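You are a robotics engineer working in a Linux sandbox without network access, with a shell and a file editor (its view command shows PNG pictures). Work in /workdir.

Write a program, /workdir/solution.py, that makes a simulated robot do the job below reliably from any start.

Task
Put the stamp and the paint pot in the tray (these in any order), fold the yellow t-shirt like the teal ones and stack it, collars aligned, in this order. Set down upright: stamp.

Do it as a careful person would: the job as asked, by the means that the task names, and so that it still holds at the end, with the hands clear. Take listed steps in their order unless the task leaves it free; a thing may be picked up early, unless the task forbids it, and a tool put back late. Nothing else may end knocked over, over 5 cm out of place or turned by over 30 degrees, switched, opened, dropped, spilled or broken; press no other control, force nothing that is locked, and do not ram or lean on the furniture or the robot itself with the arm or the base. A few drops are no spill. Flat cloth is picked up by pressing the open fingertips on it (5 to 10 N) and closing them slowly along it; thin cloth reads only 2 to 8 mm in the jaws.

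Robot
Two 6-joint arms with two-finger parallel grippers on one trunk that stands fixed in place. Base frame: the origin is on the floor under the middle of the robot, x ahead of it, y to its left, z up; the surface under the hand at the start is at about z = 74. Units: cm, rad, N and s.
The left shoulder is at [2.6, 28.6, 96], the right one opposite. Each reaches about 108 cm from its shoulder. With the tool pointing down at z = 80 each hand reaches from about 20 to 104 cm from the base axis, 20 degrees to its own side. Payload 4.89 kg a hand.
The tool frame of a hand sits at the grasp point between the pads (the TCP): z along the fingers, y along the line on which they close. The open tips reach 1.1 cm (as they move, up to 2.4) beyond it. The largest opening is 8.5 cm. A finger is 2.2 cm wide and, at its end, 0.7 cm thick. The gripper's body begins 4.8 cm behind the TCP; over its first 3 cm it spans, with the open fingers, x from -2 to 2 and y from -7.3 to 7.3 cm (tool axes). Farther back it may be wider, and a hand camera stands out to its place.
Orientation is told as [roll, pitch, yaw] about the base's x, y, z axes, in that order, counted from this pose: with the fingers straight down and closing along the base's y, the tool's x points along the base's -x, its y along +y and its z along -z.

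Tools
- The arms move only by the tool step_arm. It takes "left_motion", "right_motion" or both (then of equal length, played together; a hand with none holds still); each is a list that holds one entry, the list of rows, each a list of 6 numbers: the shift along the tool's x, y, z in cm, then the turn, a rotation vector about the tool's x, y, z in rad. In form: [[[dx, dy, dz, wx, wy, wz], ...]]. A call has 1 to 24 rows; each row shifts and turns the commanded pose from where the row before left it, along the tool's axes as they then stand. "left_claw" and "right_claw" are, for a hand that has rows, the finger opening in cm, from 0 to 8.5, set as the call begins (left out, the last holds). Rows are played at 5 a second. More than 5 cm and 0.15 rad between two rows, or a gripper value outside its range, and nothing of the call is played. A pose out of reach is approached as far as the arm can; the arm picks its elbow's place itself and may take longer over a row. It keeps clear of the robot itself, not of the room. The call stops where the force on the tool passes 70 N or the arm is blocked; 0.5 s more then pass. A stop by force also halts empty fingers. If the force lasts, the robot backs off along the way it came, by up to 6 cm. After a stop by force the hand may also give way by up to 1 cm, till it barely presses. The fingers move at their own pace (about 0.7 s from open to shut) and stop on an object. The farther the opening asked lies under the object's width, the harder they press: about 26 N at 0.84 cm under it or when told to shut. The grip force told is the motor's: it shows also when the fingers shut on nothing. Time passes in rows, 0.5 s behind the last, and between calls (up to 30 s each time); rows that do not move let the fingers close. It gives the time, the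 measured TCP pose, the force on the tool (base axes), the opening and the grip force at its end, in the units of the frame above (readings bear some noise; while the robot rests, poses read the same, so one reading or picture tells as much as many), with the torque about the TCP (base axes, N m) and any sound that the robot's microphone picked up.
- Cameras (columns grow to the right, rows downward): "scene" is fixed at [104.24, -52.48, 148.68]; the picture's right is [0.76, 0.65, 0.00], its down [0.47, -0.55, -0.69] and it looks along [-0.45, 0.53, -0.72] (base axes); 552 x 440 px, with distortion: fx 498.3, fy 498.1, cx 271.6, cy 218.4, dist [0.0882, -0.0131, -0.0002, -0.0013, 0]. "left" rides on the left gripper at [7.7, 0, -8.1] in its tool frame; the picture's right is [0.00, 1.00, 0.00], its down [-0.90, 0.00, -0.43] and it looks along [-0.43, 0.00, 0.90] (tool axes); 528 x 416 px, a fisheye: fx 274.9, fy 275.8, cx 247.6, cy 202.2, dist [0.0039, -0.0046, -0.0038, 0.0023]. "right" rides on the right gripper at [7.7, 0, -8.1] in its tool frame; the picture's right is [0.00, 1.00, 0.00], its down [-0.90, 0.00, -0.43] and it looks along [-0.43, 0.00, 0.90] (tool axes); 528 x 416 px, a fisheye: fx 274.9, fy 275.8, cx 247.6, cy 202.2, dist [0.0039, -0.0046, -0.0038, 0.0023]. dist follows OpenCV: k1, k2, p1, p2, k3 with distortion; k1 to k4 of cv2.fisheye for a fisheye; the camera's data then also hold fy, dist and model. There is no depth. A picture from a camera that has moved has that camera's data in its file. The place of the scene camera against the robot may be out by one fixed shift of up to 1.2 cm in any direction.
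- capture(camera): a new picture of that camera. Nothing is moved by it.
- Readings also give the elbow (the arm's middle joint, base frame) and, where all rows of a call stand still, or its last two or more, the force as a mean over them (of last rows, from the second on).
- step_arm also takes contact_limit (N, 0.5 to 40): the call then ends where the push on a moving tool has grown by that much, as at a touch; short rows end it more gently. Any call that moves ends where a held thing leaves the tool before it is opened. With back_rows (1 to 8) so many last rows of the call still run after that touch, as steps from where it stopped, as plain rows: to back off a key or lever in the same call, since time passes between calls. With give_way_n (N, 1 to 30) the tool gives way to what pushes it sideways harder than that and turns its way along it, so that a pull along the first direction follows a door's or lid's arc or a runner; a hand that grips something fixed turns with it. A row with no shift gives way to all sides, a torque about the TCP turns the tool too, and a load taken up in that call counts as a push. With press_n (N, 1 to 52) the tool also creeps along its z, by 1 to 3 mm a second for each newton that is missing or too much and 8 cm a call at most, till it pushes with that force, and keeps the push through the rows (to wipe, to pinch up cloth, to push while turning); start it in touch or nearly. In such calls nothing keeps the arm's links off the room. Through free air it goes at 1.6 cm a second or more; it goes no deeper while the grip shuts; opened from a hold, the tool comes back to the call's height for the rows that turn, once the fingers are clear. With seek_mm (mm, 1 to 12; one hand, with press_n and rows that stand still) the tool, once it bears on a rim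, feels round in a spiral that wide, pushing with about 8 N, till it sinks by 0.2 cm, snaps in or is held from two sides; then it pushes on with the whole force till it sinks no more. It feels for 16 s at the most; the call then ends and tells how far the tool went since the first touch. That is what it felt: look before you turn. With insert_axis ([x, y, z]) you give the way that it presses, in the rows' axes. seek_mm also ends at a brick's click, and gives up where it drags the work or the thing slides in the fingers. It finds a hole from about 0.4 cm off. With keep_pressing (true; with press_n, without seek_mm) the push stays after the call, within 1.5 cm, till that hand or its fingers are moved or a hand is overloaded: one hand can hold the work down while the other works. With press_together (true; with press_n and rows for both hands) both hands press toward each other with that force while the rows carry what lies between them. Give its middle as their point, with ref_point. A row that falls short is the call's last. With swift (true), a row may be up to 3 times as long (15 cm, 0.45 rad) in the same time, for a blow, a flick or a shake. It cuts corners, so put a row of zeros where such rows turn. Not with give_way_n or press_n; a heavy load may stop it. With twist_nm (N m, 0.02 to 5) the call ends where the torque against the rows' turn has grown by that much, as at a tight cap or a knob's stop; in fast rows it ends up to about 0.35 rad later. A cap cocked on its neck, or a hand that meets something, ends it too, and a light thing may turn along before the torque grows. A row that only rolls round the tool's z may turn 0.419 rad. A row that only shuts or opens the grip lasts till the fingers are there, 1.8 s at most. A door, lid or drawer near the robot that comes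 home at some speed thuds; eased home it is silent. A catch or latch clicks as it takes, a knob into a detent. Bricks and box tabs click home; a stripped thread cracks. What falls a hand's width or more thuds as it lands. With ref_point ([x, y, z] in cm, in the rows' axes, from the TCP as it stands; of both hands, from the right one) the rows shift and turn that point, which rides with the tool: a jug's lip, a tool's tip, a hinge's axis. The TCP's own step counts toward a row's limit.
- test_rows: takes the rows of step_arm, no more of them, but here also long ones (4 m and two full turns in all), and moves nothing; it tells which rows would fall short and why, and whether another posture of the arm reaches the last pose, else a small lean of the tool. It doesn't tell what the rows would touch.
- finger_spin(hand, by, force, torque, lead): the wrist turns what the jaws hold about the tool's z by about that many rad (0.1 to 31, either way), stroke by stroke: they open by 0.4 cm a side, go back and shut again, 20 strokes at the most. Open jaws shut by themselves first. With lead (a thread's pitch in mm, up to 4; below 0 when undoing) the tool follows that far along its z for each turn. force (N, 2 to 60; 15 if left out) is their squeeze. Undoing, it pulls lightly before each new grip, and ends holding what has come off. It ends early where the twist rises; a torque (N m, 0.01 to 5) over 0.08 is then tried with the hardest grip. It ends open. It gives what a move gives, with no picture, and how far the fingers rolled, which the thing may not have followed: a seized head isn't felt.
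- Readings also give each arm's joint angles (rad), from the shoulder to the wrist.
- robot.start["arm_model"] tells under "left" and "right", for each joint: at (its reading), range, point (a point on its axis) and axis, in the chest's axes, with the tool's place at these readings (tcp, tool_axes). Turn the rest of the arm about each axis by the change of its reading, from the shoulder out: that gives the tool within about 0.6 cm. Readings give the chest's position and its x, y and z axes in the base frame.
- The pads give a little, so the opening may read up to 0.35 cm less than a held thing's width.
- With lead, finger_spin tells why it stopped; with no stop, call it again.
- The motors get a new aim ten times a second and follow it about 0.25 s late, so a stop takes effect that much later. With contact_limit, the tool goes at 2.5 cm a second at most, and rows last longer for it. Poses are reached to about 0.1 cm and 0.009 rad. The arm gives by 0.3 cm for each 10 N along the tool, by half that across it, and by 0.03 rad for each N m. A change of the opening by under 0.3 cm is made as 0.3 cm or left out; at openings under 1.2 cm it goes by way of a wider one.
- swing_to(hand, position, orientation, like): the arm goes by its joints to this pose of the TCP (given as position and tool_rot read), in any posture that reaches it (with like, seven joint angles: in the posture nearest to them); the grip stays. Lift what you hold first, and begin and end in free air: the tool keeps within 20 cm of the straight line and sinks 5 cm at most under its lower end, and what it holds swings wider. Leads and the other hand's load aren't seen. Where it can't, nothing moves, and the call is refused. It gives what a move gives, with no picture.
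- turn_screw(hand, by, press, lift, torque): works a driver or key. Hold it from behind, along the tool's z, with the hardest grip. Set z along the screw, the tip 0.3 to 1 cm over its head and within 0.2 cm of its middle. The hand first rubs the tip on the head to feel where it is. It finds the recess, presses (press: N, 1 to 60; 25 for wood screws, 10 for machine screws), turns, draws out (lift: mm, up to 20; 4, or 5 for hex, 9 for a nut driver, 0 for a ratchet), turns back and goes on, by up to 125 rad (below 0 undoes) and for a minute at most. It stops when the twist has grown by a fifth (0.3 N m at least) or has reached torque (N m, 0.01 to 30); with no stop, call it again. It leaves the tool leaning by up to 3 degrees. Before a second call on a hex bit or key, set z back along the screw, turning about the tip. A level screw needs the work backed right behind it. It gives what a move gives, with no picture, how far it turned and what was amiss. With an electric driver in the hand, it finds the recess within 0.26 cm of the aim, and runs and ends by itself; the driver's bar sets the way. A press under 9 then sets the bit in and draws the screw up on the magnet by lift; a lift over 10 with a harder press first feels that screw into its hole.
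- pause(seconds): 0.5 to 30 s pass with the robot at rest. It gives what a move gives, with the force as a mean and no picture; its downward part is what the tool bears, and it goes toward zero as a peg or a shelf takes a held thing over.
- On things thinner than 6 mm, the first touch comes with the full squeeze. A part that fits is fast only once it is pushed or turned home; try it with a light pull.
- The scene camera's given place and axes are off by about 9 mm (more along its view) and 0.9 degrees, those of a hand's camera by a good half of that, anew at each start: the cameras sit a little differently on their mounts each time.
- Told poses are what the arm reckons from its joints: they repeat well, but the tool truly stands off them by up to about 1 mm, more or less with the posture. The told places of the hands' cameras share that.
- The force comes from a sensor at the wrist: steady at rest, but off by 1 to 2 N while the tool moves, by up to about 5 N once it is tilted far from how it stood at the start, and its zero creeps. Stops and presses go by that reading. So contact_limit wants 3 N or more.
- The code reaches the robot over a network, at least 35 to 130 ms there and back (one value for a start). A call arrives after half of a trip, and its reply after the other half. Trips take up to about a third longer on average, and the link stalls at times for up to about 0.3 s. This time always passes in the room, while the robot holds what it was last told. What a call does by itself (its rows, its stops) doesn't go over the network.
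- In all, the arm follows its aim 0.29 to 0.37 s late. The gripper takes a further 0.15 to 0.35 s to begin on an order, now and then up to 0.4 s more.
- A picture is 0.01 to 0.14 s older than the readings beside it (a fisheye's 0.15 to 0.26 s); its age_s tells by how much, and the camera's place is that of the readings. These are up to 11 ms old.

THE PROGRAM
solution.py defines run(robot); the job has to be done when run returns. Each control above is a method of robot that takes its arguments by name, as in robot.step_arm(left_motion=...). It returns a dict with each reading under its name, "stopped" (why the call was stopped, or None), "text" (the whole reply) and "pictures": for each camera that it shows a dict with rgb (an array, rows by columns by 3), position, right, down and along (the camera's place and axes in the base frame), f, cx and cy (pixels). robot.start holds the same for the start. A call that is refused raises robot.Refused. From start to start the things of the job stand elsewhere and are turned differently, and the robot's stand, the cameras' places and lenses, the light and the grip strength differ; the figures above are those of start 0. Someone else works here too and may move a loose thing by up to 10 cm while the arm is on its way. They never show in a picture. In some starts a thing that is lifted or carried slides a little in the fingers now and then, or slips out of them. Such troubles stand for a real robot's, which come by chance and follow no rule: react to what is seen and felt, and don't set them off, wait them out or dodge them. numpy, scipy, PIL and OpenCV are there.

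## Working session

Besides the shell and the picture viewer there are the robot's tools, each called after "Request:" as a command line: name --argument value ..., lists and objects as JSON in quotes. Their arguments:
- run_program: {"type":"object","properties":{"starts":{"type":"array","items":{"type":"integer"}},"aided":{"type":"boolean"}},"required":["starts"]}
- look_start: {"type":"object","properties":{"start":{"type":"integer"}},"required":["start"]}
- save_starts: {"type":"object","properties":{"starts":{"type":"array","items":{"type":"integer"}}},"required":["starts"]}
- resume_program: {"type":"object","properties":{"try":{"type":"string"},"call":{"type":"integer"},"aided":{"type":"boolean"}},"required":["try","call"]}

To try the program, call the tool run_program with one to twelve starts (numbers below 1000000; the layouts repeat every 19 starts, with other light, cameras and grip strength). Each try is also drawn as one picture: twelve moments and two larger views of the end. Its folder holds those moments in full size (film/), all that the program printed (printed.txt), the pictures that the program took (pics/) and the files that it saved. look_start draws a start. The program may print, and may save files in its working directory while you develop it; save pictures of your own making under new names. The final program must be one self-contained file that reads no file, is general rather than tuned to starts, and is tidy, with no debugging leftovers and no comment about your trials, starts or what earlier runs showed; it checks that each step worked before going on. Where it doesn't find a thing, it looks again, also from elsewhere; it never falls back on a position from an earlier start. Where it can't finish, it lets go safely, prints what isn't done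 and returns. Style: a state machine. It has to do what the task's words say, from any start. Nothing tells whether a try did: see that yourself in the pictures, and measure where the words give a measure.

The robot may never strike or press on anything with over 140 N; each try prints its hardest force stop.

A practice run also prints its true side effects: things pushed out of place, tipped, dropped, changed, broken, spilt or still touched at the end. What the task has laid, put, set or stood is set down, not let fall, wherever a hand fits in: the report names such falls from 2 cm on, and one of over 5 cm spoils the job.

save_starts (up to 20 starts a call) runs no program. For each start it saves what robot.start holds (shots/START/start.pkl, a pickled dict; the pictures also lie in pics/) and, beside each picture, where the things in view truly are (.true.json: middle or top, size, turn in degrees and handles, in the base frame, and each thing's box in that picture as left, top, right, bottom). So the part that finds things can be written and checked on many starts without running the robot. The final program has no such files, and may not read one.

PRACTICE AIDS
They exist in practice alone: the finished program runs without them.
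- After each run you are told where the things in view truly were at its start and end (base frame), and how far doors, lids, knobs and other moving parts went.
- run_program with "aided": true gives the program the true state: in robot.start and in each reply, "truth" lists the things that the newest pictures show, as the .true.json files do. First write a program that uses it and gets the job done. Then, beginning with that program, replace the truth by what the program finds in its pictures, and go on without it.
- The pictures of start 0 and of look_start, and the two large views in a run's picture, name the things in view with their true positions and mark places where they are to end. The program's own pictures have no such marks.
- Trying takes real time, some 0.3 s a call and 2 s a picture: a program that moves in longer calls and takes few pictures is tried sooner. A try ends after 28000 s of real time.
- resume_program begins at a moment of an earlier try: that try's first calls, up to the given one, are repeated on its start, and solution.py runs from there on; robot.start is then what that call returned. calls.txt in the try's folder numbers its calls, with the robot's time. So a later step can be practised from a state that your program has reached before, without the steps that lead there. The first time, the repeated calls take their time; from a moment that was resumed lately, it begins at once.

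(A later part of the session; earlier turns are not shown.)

```bash
cd /workdir; sed -n 280,485p src/6_job.py
```

```text
        return (start + goal) / 2, 9.5

    def put_away(self):
        """Take the chosen item to its slot, or a step toward it, and set it down by touch."""
        item, sighting, slot, _ = self.errand
        arms, stands = self.arms, sighting.lying is None
        if stands:
            plan = self.plan_upright(slot, TRAY_FLOOR) or self.plan_upright(self.free_spot(), TABLE)
        else:
            plan = self.plan_fallen()
        if plan is None:
            raise Setback(f"the {item.name} is out of reach")
        hand, pick, drop = plan
        self.travel({hand: [Pose(pick.point - 10 * pick.axes[:, 2], pick.axes)]}, OPEN, rest=2)
        closer = find_item(self.view(hand), item, self.table, self.tray)
        if closer is None and stands:
            raise Setback(f"the {item.name} is no longer where it was")
        closer = closer or sighting
        if (closer.lying is None) != stands or length(closer.place - sighting.place) > 2.5:
            self.errand = self.errand._replace(sighting=closer)
            return "put_away"
        grip = pick.point + at(closer.place - sighting.place, 0)
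        arms.move({hand: [grip - 6 * pick.axes[:, 2]]}, item.grip_width + 2.6)
        arms.move({hand: [grip]}, contact_limit=6)
        early = arms.aim[hand].point - grip
        if length(early) > (1.0 if stands else 2.0):
            raise Setback(f"the fingers met something on their way to the {item.name}")
        arms.stay([hand], 0)
        if abs(arms.gap(hand) - item.grip_width + 0.15) > (0.6 if stands else 1.4):
            raise Setback(f"the {item.name} is not between the fingers")
        via, lift = self.carry_way(grip[:2], drop.point[:2])
        way = [at(place, grip[2] + early[2] + lift) for place in (grip, via, drop.point)]
        arms.move({hand: [*way[:2], Pose(way[2], drop.axes), drop.point + 3.4 * UP]}, step=2)
        if not arms.holds(hand):
            raise Setback(f"the {item.name} slipped out")
        arms.move({hand: [drop.point - (1.4 if stands else 0.4) * UP]}, contact_limit=4)
        if stands and arms.aim[hand].point[2] > drop.point[2] + early[2] + 1.3:
            arms.move({hand: [way[2], way[1], Pose(way[0], pick.axes)]}, step=2)
            raise Setback(f"the {item.name} touched down too high")
        arms.stay([hand], item.grip_width + (2.2 if stands else 3.5))
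        return "check_tray"

    # ------------------------------------------------------------ room for the shirt

    def push_tray(self, shift):
        """Slide the tray along one of its axes with the sides of both fingers."""
        tray, way = self.tray, unit(shift)
        half = tray.size[np.abs(tray.axes @ way).argmax()] / 2
        start = at(tray.origin - way * (half + 1.1), TABLE + 2.7)
        pose = level_pose("left", start, easy_heading("left", bearing(way)))
        if pose is None:
            raise Setback("the tray is out of reach")
        self.travel({"left": [Pose(start - at(2 * way, -5), pose.axes)]}, 6.0)
        if self.arms.move({"left": [start - at(2 * way, 0)]}, contact_limit=5):
            raise Setback("the fingers met something beside the tray")
        self.arms.move({"left": [start + at(shift, 0), start + at(shift - 1.5 * way, 0)]}, step=1.5)

    def push_pile(self, goal):
        """Push the pile a stretch toward a goal with the shut fingertips, low on a side; off centre it turns too."""
        pile, shift = self.pile, goal.origin - self.pile.origin
        quarter = max((0, 1, -1), key=lambda quarter: direction(pile.angle + quarter * np.pi / 2) @ shift)
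        face = Frame(pile.origin, pile.angle + quarter * np.pi / 2)
        depth, width = (pile.size[::-1] if quarter else pile.size) / 2
        slant = np.clip(wrap(bearing(shift) - face.angle), -0.45, 0.45)
        way = direction(face.angle + slant)
        offset = -depth * np.tan(slant) - 230 * wrap(goal.angle - pile.angle) / max(length(shift), 10)
        touch = face.world((-depth - 1.2, np.clip(offset, 2.5 - width, width - 2.5)))
        stroke = np.clip(way @ shift, 3, 14)
        stations = [at(touch + distance * way, TABLE + 1.25) for distance in (-2.5, stroke + 0.5)]
        hand = max(HANDS, key=lambda hand: min(farthest(hand, y) - x for x, y, _ in stations))
        heading = easy_heading(hand, bearing(way))
        axes = tool_axes(heading, 0.55 * np.cos(heading - bearing(way)))
        for station in stations:
            axes = within_reach(hand, station - at(1.5 * way, -8), axes).axes
        start, end = (fingertips_at(station, axes).point for station in stations)
        self.travel({hand: [Pose(start + 6 * UP, axes)]}, 0.0)
        self.arms.move({hand: [start]}, contact_limit=6)
        if self.arms.aim[hand].point[2] > start[2] + 0.7:
            raise Setback("the fingers met something beside the pile")
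        self.pile = Box(pile.origin + stroke * way, pile.angle, pile.size)
        self.arms.move({hand: [end, end - at(2.5 * way, -0.5)]}, step=1.5)

    def pile_in_reach(self):
        """The pile as it stands if both hands can lay the shirt on it, else as it is to be pushed for that."""
        pile = self.pile
        for way in range(50):
            x, y = pile.origin + way * direction(2.0)
            goal = Box((max(x, min(pile.origin[0], self.edge + 15)), y),
                       max(pile.angle, min(0.0, pile.angle + 0.015 * way)), pile.size)
            if reaches("left", *side_hold("left", goal, (4.0 + 1.5 * (way > 0), 8.6), 6.0)):
                return goal
        raise Setback("the pile cannot be brought within reach")

    def make_room(self):
        """Push pile and tray apart, as far as the table allows, till there is a lane for the shirt in the middle."""
        low, high = np.sort(self.table.corners()[:, 1])[1:3]
        pile, tray = self.pile.corners()[:, 1], self.tray.corners()[:, 1]
        shift = min(pile.max() + ROOM, pile.min() - low - 2)
        if shift > 5 and pile.max() + ROOM > 12 and self.packet is None:
            pile = self.see_pile()
            self.pile_home = self.pile_home or pile
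            self.push_pile(Box(pile.origin - shift * np.array([0.25, 1.0]), pile.angle, pile.size))
            self.see_pile()
            return "make_room"
        least = max(pile.max() + ROOM, self.pile_in_reach().corners()[:, 1].max() + 17)
        shift = min(max(least, 0.0) + ROOM + 2 - tray.min(), high - 3 - tray.max())
        if shift > 3:
            tray = self.see_tray()
            self.tray_home = tray.origin if self.tray_home is None else self.tray_home
            way = max([*tray.axes, *-tray.axes], key=lambda axis: axis[1])
            self.push_tray(way / way[1] * shift)
            self.see_tray()
            return "make_room"
        most = tray.min() - ROOM
        self.middle = np.clip(0.0, least, most) if least < most else (least + most) / 2
        return "gather"

    # ------------------------------------------------------------ handling cloth

    def pinch_pose(self, hand, grip, heading, lean, opening):
        """The pose over a grip, turned or shifted inward if a finger would come down on the tray or the pile's rim."""
        changes = product(np.arange(0, 3.3, 0.8), (0, 0.5, -0.5, 1.0, -1.0, 1.5, -1.5))
        for shift, swing in sorted(changes, key=lambda change: change[0] + abs(change[1])):
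            place = grip.place + shift * grip.inward
            on_pile = self.pile.outside(place) < 0
            point = at(place, (PILE_TOP if on_pile else TABLE) + PINCH_HEIGHT)
            pose = level_pose(hand, point, easy_heading(hand, heading + swing) if swing else heading, lean)
            if pose is None:
                continue
            fingers = Box(place, heading_of(pose.axes), (2.2, opening + 1.8)).corners()
            from_pile = self.pile.outside(fingers)
            if self.tray.outside(fingers).min() > 0.7 and (from_pile.max() < 0 if on_pile else from_pile.min() > 1.3):
                return pose
        raise Setback(f"the {hand} hand cannot get at the cloth at {grip.place.round()}")

    def pinch(self, grips, headings, opening=4.0):
        """Pinch cloth with these hands; one that comes up empty tries again farther in."""
        arms, leans = self.arms, dict.fromkeys(HANDS, 0.0)
        near, clearance, arm = crossing({hand: grips[hand].place if hand in grips else arms.aim[hand].point[:2] for hand in HANDS})
        if clearance < 17 and (len(grips) == 2 or arms.holds(OTHER[near])):
            headings, leans[near] = {**headings, near: arm - 1.15 * SIDE[near]}, 0.4
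        for attempt in range(3):
            poses = {hand: self.pinch_pose(hand, Grip(place + 0.8 * attempt * inward, inward), headings[hand], leans[hand],
                                           opening + attempt / 2) for hand, (place, inward) in grips.items()}
            if attempt:
                arms.stay(grips, opening + attempt / 2)
                arms.move({hand: [arms.aim[hand].point + 3 * UP, Pose(pose.point + 3 * UP, pose.axes), pose]
                           for hand, pose in poses.items()})
            else:
                self.travel({hand: [pose] for hand, pose in poses.items()}, opening)
            arms.stay(grips, rows=3, press_n=7)
            arms.stay(grips, 0, press_n=7)
            grips = {hand: grip for hand, grip in grips.items() if not arms.pinches(hand)}
            if not grips:
                return
        raise Setback("the fingers do not get hold of the cloth")

    def carry(self, ways, **options):
        """Move hands of which some hold cloth, and see that they still do."""
        holding = [hand for hand in HANDS if self.arms.pinches(hand)]
        self.arms.move(ways, **options)
        if not all(map(self.arms.pinches, holding)):
            raise Setback("the cloth slipped out")

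    def release(self, brushes, opening=3.0):
        """Open the fingers and brush on a little, which flattens the ridge that they pinched up."""
        self.arms.stay(brushes, opening)
        ways = {}
        for hand, brush in brushes.items():
            start = self.arms.aim[hand]
            end = start.point + at(brush, 0.6)
            end = end if reaches(hand, end - at(brush, 0) / 2, start.axes) else start.point
            ways[hand] = [end, end - 4 * start.axes[:, 2]]
        self.arms.move(ways, step=2)

    def gather(self):
        """Take a tip of the shirt, then twice the tip that trails farthest from it, and lay it out."""
        cloth = self.see_cloth((self.edge + 24, self.middle - 6), z=TABLE + 1.5)
        centre = cloth.points.mean(0)

        def merit(places):
            reachable = places[:, 0] < np.array([max(farthest(hand, y) for hand in HANDS) - 3 for y in places[:, 1]])
            crowding = np.maximum(0, 7 - np.minimum(self.pile.outside(places), self.tray.outside(places)))
            return np.where(reachable, length(places - centre) - 2 * crowding, -np.inf)

        grip = cloth.grip(merit, 1.6)
        if grip is None:
            raise Setback("no part of the shirt is within reach")
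        hand = "left" if grip.place[1] > 0 else "right"
        self.pinch({hand: grip}, {hand: 0.0})
        self.take_trailing_tip(OTHER[hand])
        self.arms.stay([hand], 6.0)
        self.take_trailing_tip(hand)
        self.tips = None
        return self.lay_out({hand: 0.0 for hand in HANDS})

    def take_trailing_tip(self, hand):
        """Let the shirt hang from the other hand, draw it out over the table, and pinch the tip that trails."""
        holder = OTHER[hand]
        foot = np.array([self.edge + 11, self.middle])
        way = [at((self.arms.aim[holder].point[:2] + foot) / 2, TABLE + 28), at(foot, TABLE + 56)]
        for aside, height in ((16, 22), (22, 12)):
            above = foot + (22, aside * SIDE[holder])
            self.carry({holder: [free_pose(holder, point) for point in (*way, at(above, TABLE + height))],
                        hand: [self.parking(hand, self.middle + 6 * SIDE[hand])]})
            cloth = Cloth(self.look(hand, foot + (0, 8 * SIDE[hand]), 15, 42), self.table, CLOTH_LEVEL)
```

```bash
cd /workdir; cat src/4_shirt.py src/5_arms.py
```

```text
# ---------------------------------------------------------------- recognising the shirt

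# The flat shirt seen from its back, as (distance from the collar, distance from the middle line).
HALF_OUTLINE = np.array([(1.2, 0), (0, 5.7), (5.2, 17.2), (12.5, 25), (19.5, 20), (18.5, 16.9), (47.3, 17.2)])
OUTLINE = np.vstack([HALF_OUTLINE, HALF_OUTLINE[:0:-1] * (1, -1)])
SHIRT_LENGTH = HALF_OUTLINE[-1, 0]
PRINT = np.array([16.0, 0.0])
WAIST = np.arange(29, 43, 2.0)  # stations at which only the body's sides show
# Its four tips in their order round it, two of the sleeves and two of the hem, and the way out at each.
TIPS = np.array([(12.5, 25), (12.5, -25), (47.3, -17.2), (47.3, 17.2)])
TIP_WAYS = np.array([(0.1, 1), (0.1, -1), (0.707, -0.707), (0.707, 0.707)])
# Laid out from BY_HEM (the tips in the left and the right hand), the shirt is flat and face down.
# From any other two tips it takes so many more lays, since the arms cannot cross.
BY_HEM, BY_SLEEVES = (3, 2), (0, 1)
LAYS_TO_GO = {BY_HEM: 0, BY_SLEEVES: 1, (0, 2): 2, (3, 1): 2, (1, 2): 3, (2, 1): 3, (0, 3): 3, (3, 0): 3,
              (2, 0): 4, (1, 3): 4, (1, 0): 5, (2, 3): 5}
Grip = namedtuple("Grip", "place inward")  # a place to pinch, and the way from there into the cloth


class Cloth:
    """The yellow shirt as one picture shows it on the level plane at z."""

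    def __init__(self, view, table, z):
        self.grid = grid = Grid(table.corners().min(0) - (6, 0), table.corners().max(0), 0.2)
        self.seen = view.sees(grid, z)
        yellow = grid.smooth(view.plan("yellow", grid, z), cv2.MORPH_OPEN, 0.4)
        self.mask = largest(grid.smooth(yellow, cv2.MORPH_CLOSE, 0.6))
        self.points = grid.xy[self.mask]
        self.area = len(self.points) * grid.step ** 2
        self.depth = grid.depth(self.mask)
        self.on_table = table.outside(grid.xy) < -1.6
        self.print = grid.xy[print_cells(view, grid, z, self.mask)]
        self.face_up = len(self.print) * grid.step ** 2 > 10
        self.whole = not (grid.smooth(self.mask, cv2.MORPH_DILATE, 0.8) & self.on_table & ~self.seen).any()

    def grip(self, merit, inset=1.3):
        """The place on the table, far enough within the outline, that has the highest merit."""
        places = self.grid.xy[(self.depth >= inset) & self.on_table]
        merits = merit(places) if len(places) else np.array([-np.inf])
        if merits.max() == -np.inf:
            return None
        place = places[merits > merits.max() - 0.15].mean(0)
        return Grip(place, unit(self.points[length(self.points - place) < 5].mean(0) - place))

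    def corner(self, near, outward, inset=1.3):
        """The grip that lies farthest outward within a hand's width of a point."""
        return self.grip(lambda p: np.where(length(p - near) < 7, p @ outward, -np.inf), inset)

    def sides(self, frame, stations):
        """The right and the left edge at stations along a frame's axis."""
        local = frame.local(self.points)
        bands = [local[np.abs(local[:, 0] - station) < 0.6, 1] for station in stations]
        if min(map(len, bands)) == 0:
            raise Setback("the shirt does not lie as expected")
        return np.array([(band.min(), band.max()) for band in bands])

    def body_frame(self, stations):
        """The frame of a shirt that lies hem away: along its middle line, counted from the collar."""
        frame = Frame((self.points[:, 0].max() - SHIRT_LENGTH, self.points[:, 1].mean()), 0.0)
        for _ in range(2):
            slope, offset = np.polyfit(stations, self.sides(frame, stations).mean(1), 1)
            frame = Frame(frame.world((0, offset)), frame.angle + np.arctan(slope))
            hem = np.percentile(frame.local(self.points)[:, 0], 98.5) + 0.3
            frame = Frame(frame.world((hem - SHIRT_LENGTH, 0)), frame.angle)
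        return frame

    def lies_flat(self):
        """Whether a shirt that lies hem away has its full width and length, and both sleeves out."""
        frame = self.body_frame(WAIST)
        widths = np.diff(self.sides(frame, WAIST))
        along, across = frame.local(self.points).T
        armpits = [along[(side * across > 19) & (along < 32)].max(initial=-9) for side in (1, -1)]
        print("   flat", widths.min().round(1), widths.max().round(1), np.round(armpits, 1), np.degrees(frame.angle).round())
        return widths.min() > 31.5 and widths.max() < 36.5 and min(armpits) > 14 and np.mean(armpits) < 22.5

    def flaps(self, frame, start, end, crease, slant):
        """By hand, grips on what sticks out beyond the creases in a stretch of the shirt that is too wide."""
        along, across = frame.local(self.points).T
        across = across[(along > start) & (along < end)]
        if len(across) == 0:
            raise Setback("the shirt does not lie as expected")

        def merit(side, places):
            local = frame.local(places)
            return np.where((local[:, 0] > start) & (local[:, 0] < end), local @ (slant, side), -np.inf)

        wide = [hand for hand in HANDS if (SIDE[hand] * across).max() > crease + 1.2 and np.ptp(across) > 2 * crease + 2.4]
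        return {hand: grip for hand in wide if (grip := self.grip(partial(merit, SIDE[hand]), 1.15))}

    def packet(self, near):
        """The box of the folded shirt, squared to its sides and its fold, and how far these stray from it."""
        stations = np.arange(-8, 8.1, 1.0)
        frame = Box.around(self.points, near)
        for _ in range(2):
            fold = self.sides(Frame(frame.origin, frame.angle + np.pi / 2), stations)[:, 1]
            slopes = np.polyfit(stations, np.c_[self.sides(frame, stations), fold], 1)[0]
            frame = Frame(frame.origin, frame.angle + slopes.mean())
        sides = self.sides(frame, np.arange(-10, 8.1, 1.0))
        fold = -self.sides(Frame(frame.origin, frame.angle + np.pi / 2), stations)[:, 1]
        low = np.array([np.median(fold), np.median(sides[:, 0])])
        high = np.array([np.percentile(frame.local(self.points)[:, 0], 99.5), np.median(sides[:, 1])])
        box = Box(frame.world((low + high) / 2), frame.angle, high - low)
        dent = np.abs(np.r_[fold - low[0], sides[:, 0] - low[1], sides[:, 1] - high[1]]).max()
        return box, max(box.outside(self.points).max(), 0.6 * dent)


def spaced(polygon, step):
    """Points round a polygon, its corners among them."""
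    edges = zip(polygon, np.roll(polygon, -1, axis=0))
    return np.vstack([np.linspace(a, b, max(1, round(length(b - a) / step)), endpoint=False) for a, b in edges])


class Drape:
    """The shirt, doubled along the line between two held points of its outline and laid out in a frame."""

    RIM = spaced(OUTLINE, 1.5)

    def __init__(self, left, right, frame):
        self.held, self.frame = np.array([left, right]), frame
        self.crease = Frame((left + right) / 2, bearing(right - left) - np.pi / 2)

    def place(self, points):
        local = self.crease.local(points)
        return self.frame.world(np.stack([np.abs(local[..., 0]), local[..., 1]], -1))

    def halves(self):
        local = self.crease.local(self.RIM)
        return [self.frame.world(np.c_[np.maximum(sign * local[:, 0], 0), local[:, 1]]) for sign in (1, -1)]

    def overlap(self, point):
        """How far within the other half a point of the shirt comes to lie; below zero if it is clear of it."""
        opposite = self.crease.world(self.crease.local(point) * (-1, 1))
        return cv2.pointPolygonTest(OUTLINE.astype(np.float32), tuple(map(float, opposite)), True)

    def right_way_up(self, cloth, tips):
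        """This drape or its twin with the other face up: as the print tells, or else the tips that were held."""
        shows_print = (self.frame.local(cloth.print)[:, 0] > 3).sum() * cloth.grid.step ** 2 > 1.0
        if tips is not None and not shows_print and self.overlap(PRINT) > -3:
            keep = self.held[:, 1] @ TIPS[list(tips), 1] > 0
        else:
            keep = shows_print == (self.crease.local(PRINT)[0] < 0)
        return self if keep else Drape(*self.held * (1, -1), self.frame)

    def held_tips(self):
        """For each tip by which the shirt was held, or nearly so, the number of that hand."""
        distances = length(TIPS[:, None] - self.held)
        return {tip: row.argmin() for tip, row in enumerate(distances) if row.min() < (11.5 if tip in BY_SLEEVES else 7.5)}

    def grips(self, cloth):
        """Grips on the tips that lie on the table with no other cloth."""
        found = {tip: cloth.corner(self.place(self.held[hand]), np.array([-0.5, 1.74 * hand - 0.87]) @ self.frame.axes)
                 for tip, hand in self.held_tips().items()}
        for tip, (point, way) in enumerate(zip(TIPS, TIP_WAYS)):
            if tip in found or self.overlap(point - 1.5 * way) > -1.0:
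                continue
            place = self.place(point)
            outward = unit(self.place(point + way) - place)
            grip = cloth.corner(place, outward)
            if grip is None or any(length(grip.place - other.place) < 9 for other in found.values() if other):
                continue
            overhangs = tip in BY_SLEEVES and not cloth.grid.read(cloth.on_table, grip.place + outward)
            if overhangs or cloth.grid.read(cloth.depth, grip.place + 2.5 * outward) < 0.5:
                found[tip] = grip
        return {tip: grip for tip, grip in found.items() if grip}


def recognise(cloth, left, right):
    """The drape that best explains the cloth laid down from these two places, and how well it does."""
    middle = (left + right) / 2
    grid = Grid(middle - (58, 42), middle + (10, 42), 0.7)
    usable = cloth.grid.read(cloth.seen & cloth.on_table, grid.xy)
    shown = cloth.grid.read(cloth.mask, grid.xy) & usable

    def drape(pair, shift):
        return Drape(*pair, Frame(middle + (2, 0) + shift[:2], bearing(right - left) - np.pi / 2 + shift[2] / 30))

    def mismatch(shift, pair):
        model = drape(pair, shift)
        shape = grid.fill(*model.halves()) & usable
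        astray = max(0, length(model.place(PRINT) - cloth.print.mean(0)) - 6) if len(cloth.print) > 50 else 0
        return 1 - np.count_nonzero(shape & shown) / max(1, np.count_nonzero(shape | shown)) + 0.01 * astray

    holds = spaced(OUTLINE, 3.5)
    pairs = [(a, b) for a in holds for b in holds
             if a[1] + b[1] >= 0 and -5 < length(a - b) - length(left - right) < 8]
    pairs.sort(key=lambda pair: mismatch(np.zeros(3), pair))
    simplex = np.vstack([np.zeros(3), 1.5 * np.eye(3)])
    fits = [(minimize(mismatch, np.zeros(3), (pair,), "Nelder-Mead",
                      options=dict(initial_simplex=simplex, maxfev=50)), pair) for pair in pairs[:36]]
    if not fits:
        raise Setback("the shirt was not held by two far points")
    fit, pair = min(fits, key=lambda entry: entry[0].fun)
    return drape(pair, fit.x), 1 - fit.fun


# ---------------------------------------------------------------- moving the arms

Pose = namedtuple("Pose", "point axes")
OPEN = 8.5
CLEAR = TABLE + 15  # empty hands travel at least this high
CAMERA = np.array([7.7, 0.0, -8.1])
FINGERTIPS = 2.2  # how far the nearly shut fingers reach beyond the TCP


def tool_axes(heading=0.0, lean=0.0, tilt=0.0):
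    """Fingers that lean toward the heading, tilt to its left, and close across it."""
    return turn(heading * UP) @ turn([tilt, 0, 0]) @ turn([0, -lean, 0]) @ FINGERS_DOWN


def heading_of(axes):
    return bearing(axes[:, 1]) - np.pi / 2


def shoulder(hand):
    return np.array([6.0, 42.0 * SIDE[hand], 96.0])


def outward(hand, point):
    """The bearing in which a lean gains the most reach."""
    return bearing(point[:2] - shoulder(hand)[:2]) + 0.15 * SIDE[hand]


def farthest(hand, y):
    """The largest x at which a hand can work on the table at this y."""
    return shoulder(hand)[0] + np.sqrt(max(0.0, 102.5 ** 2 - (y - shoulder(hand)[1]) ** 2))


def reaches(hand, point, axes):
    """Whether upper arm and forearm span the way to the first wrist joint of this pose."""
    wrist = point - 24.2 * axes[:, 2] - shoulder(hand)
    forward = at(direction(bearing(wrist) + SIDE[hand] * np.arcsin(min(1.0, 13.4 / length(wrist[:2])))), 0)
    joint = wrist - 10.0 * unit(np.cross(axes[:, 2], np.cross(UP, forward)))
    return np.hypot(joint @ forward, joint[2]) < 80.6


def within_reach(hand, point, axes):
    """The pose at this point, tipped outward from these axes as far as the reach needs."""
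    point = np.asarray(point, float)
    pivot = at(direction(outward(hand, point) - np.pi / 2), 0)
    for tip in np.arange(0, 1.4, 0.03):
        if reaches(hand, point, turn(tip * pivot) @ axes):
            return Pose(point, turn(tip * pivot) @ axes)
    raise Setback(f"{point.round()} is out of the {hand} hand's reach")


def free_pose(hand, point, heading=0.0, lean=0.0):
    return within_reach(hand, point, tool_axes(heading, lean))


def level_pose(hand, point, heading, lean=0.0):
    """A pose whose fingers close level, as near the heading as the reach allows; None if there is none."""
    for share in np.linspace(0, 1, 6):
        for more in np.arange(lean, 0.45 + 0.2 * share, 0.03):
            axes = tool_axes(heading + share * (outward(hand, point) - heading), more)
            if reaches(hand, point, axes):
                return Pose(point, axes)
    return None


def easy_heading(hand, heading):
    """Of the two headings that close along the same line, the one that suits this arm."""
    return wrap(heading + 0.4 * SIDE[hand], np.pi) - 0.4 * SIDE[hand]


def lookout(hand, centre, radius, height):
    """The pose nearest to overhead from which the camera sees a disc of the table past the fingers."""
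    offsets = [(back, aside) for back in range(0, 52, 3) for aside in range(0, 52, 3)]
    for back, aside in sorted(offsets, key=lambda offset: np.hypot(*offset)):
        near, far = np.arctan2([back - radius, back + radius], height)
        axes = tool_axes(0.0, (near + far) / 2 - 0.12)
        point = at(centre + np.array([-back, SIDE[hand] * aside]), TABLE + height) - axes @ CAMERA
        if far - near < 0.8 and reaches(hand, point, axes):
            return Pose(point, axes)
    raise Setback(f"the {hand} camera cannot be brought over {np.round(centre)}")


def arc(start, end, height, count=6):
    """Points of a half ellipse from start (left out) to end."""
    angles = np.linspace(0, np.pi, count + 1)[1:, None]
    return start + (end - start) * (1 - np.cos(angles)) / 2 + height * np.sin(angles) * UP


def crossing(places):
    """The hand whose place is nearer the robot, its distance from the other's arm, and that arm's bearing."""
    near, far = sorted(HANDS, key=lambda hand: places[hand][0])
    arm = Frame(places[far], bearing(places[far] - shoulder(far)[:2]))
    return near, SIDE[near] * arm.local(places[near])[1], arm.angle


def can_hold(places):
    """Whether both hands can pinch at their places, the nearer one clear of the other's arm."""
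    return (crossing(places)[1] > 7 and length(places["left"] - places["right"]) > 20
            and all(place[0] < farthest(hand, place[1]) + 0.5 for hand, place in places.items()))


def fingertips_at(point, axes):
    return Pose(point - FINGERTIPS * axes[:, 2], axes)


def side_hold(hand, frame, place, height, lean=0.65, tilt=0.55):
    """The pose, slanted forward and inward, that has the fingertips at a place of a frame."""
    return fingertips_at(at(frame.world(place), TABLE + height), tool_axes(frame.angle, lean, -SIDE[hand] * tilt))


class Arms:
    """Both arms, moved along poses of the base frame."""

    def __init__(self, robot):
        self.robot, self.reading = robot, robot.start
        self.aim = {hand: self.pose(hand) for hand in HANDS}
        self.opening = {hand: self.gap(hand) for hand in HANDS}

    def pose(self, hand):
        axes = Rotation.from_euler("xyz", self.reading[hand + "_tool_rot"]).as_matrix() @ FINGERS_DOWN
        return Pose(np.array(self.reading[hand + "_position"], float), axes)

    def gap(self, hand):
        return self.reading[hand + "_finger_gap"]

    def holds(self, hand):
        return self.opening[hand] == 0 and self.gap(hand) > 0.08

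    def pinches(self, hand):
        return self.holds(hand) and self.gap(hand) < 1.4

    def picture(self, hand):
        return self.robot.capture(camera=hand)["pictures"][hand]

    def move(self, ways, opening=None, step=4.7, rest=0, **options):
        """Move hands together through their lists of poses; a bare point keeps the hand's axes.
        `opening` is for all of these hands or a dict by hand. Tells whether a contact limit ended it."""
        paths = {hand: [self.aim[hand]] for hand in ways}
        for leg in range(max(map(len, ways.values()))):
            legs = {}
            for hand, way in ways.items():
                start = paths[hand][-1]
                goal = way[leg] if leg < len(way) else start
                goal = goal if isinstance(goal, Pose) else Pose(np.asarray(goal, float), start.axes)
                legs[hand] = start, goal.point - start.point, Rotation.from_matrix(start.axes.T @ goal.axes).as_rotvec()
            count = int(np.ceil(max(max(length(shift) / step, length(spin) / 0.14) for _, shift, spin in legs.values())
                                - 0.01))
            for hand, (start, shift, spin) in legs.items():
                paths[hand] += [Pose(start.point + shift * i / count, start.axes @ turn(spin * i / count))
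                                for i in range(1, count + 1)]
        for path in paths.values():
            path += [path[-1]] * max(rest, len(path) == 1)
        if opening is not None:
            self.opening.update(opening if isinstance(opening, dict) else dict.fromkeys(ways, opening))
        rows = len(next(iter(paths.values()))) - 1
        return any(self.play({hand: path[i:i + 25] for hand, path in paths.items()}, options)
                   for i in range(0, rows, 24))

    def play(self, paths, options):
        orders = {}
        for hand, path in paths.items():
            rows = [[*(a.axes.T @ (b.point - a.point)), *Rotation.from_matrix(a.axes.T @ b.axes).as_rotvec()]
                    for a, b in zip(path, path[1:])]
            orders[hand + "_motion"] = [np.array(rows).tolist()]
            orders[hand + "_claw"] = float(np.clip(self.opening[hand], 0, OPEN))
        self.reading = self.robot.step_arm(**orders, **options)
        stopped = self.reading["stopped"]
        short = [hand for hand, path in paths.items() if length(self.pose(hand).point - path[-1].point) > 1.5]
        for hand, path in paths.items():
            self.aim[hand] = self.pose(hand) if stopped or short or "press_n" in options else path[-1]
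        if stopped and "contact_limit" not in options:
            raise Setback(f"a move was stopped: {stopped}")
        if short and not stopped and "press_n" not in options:
            raise Setback(f"the {short[0]} hand fell short of its goal")
        return bool(stopped)

    def stay(self, hands, opening=None, rows=1, **options):
        return self.move({hand: [self.aim[hand]] for hand in hands}, opening, rest=rows, **options)

    def overhead(self, hand, *goals):
        """A way for an empty hand: up out of the things, across, and down to its goals."""
        way = []
        for point, axes in (self.aim[hand], goals[0]):
            back = -axes[:, 2] / max(0.5, -axes[2, 2]) if axes[:2, 2] @ (point - shoulder(hand))[:2] > 0 else UP
            way.append(within_reach(hand, point + back * (CLEAR - point[2]), axes) if point[2] < CLEAR else Pose(point, axes))
        return way + list(goals)
```

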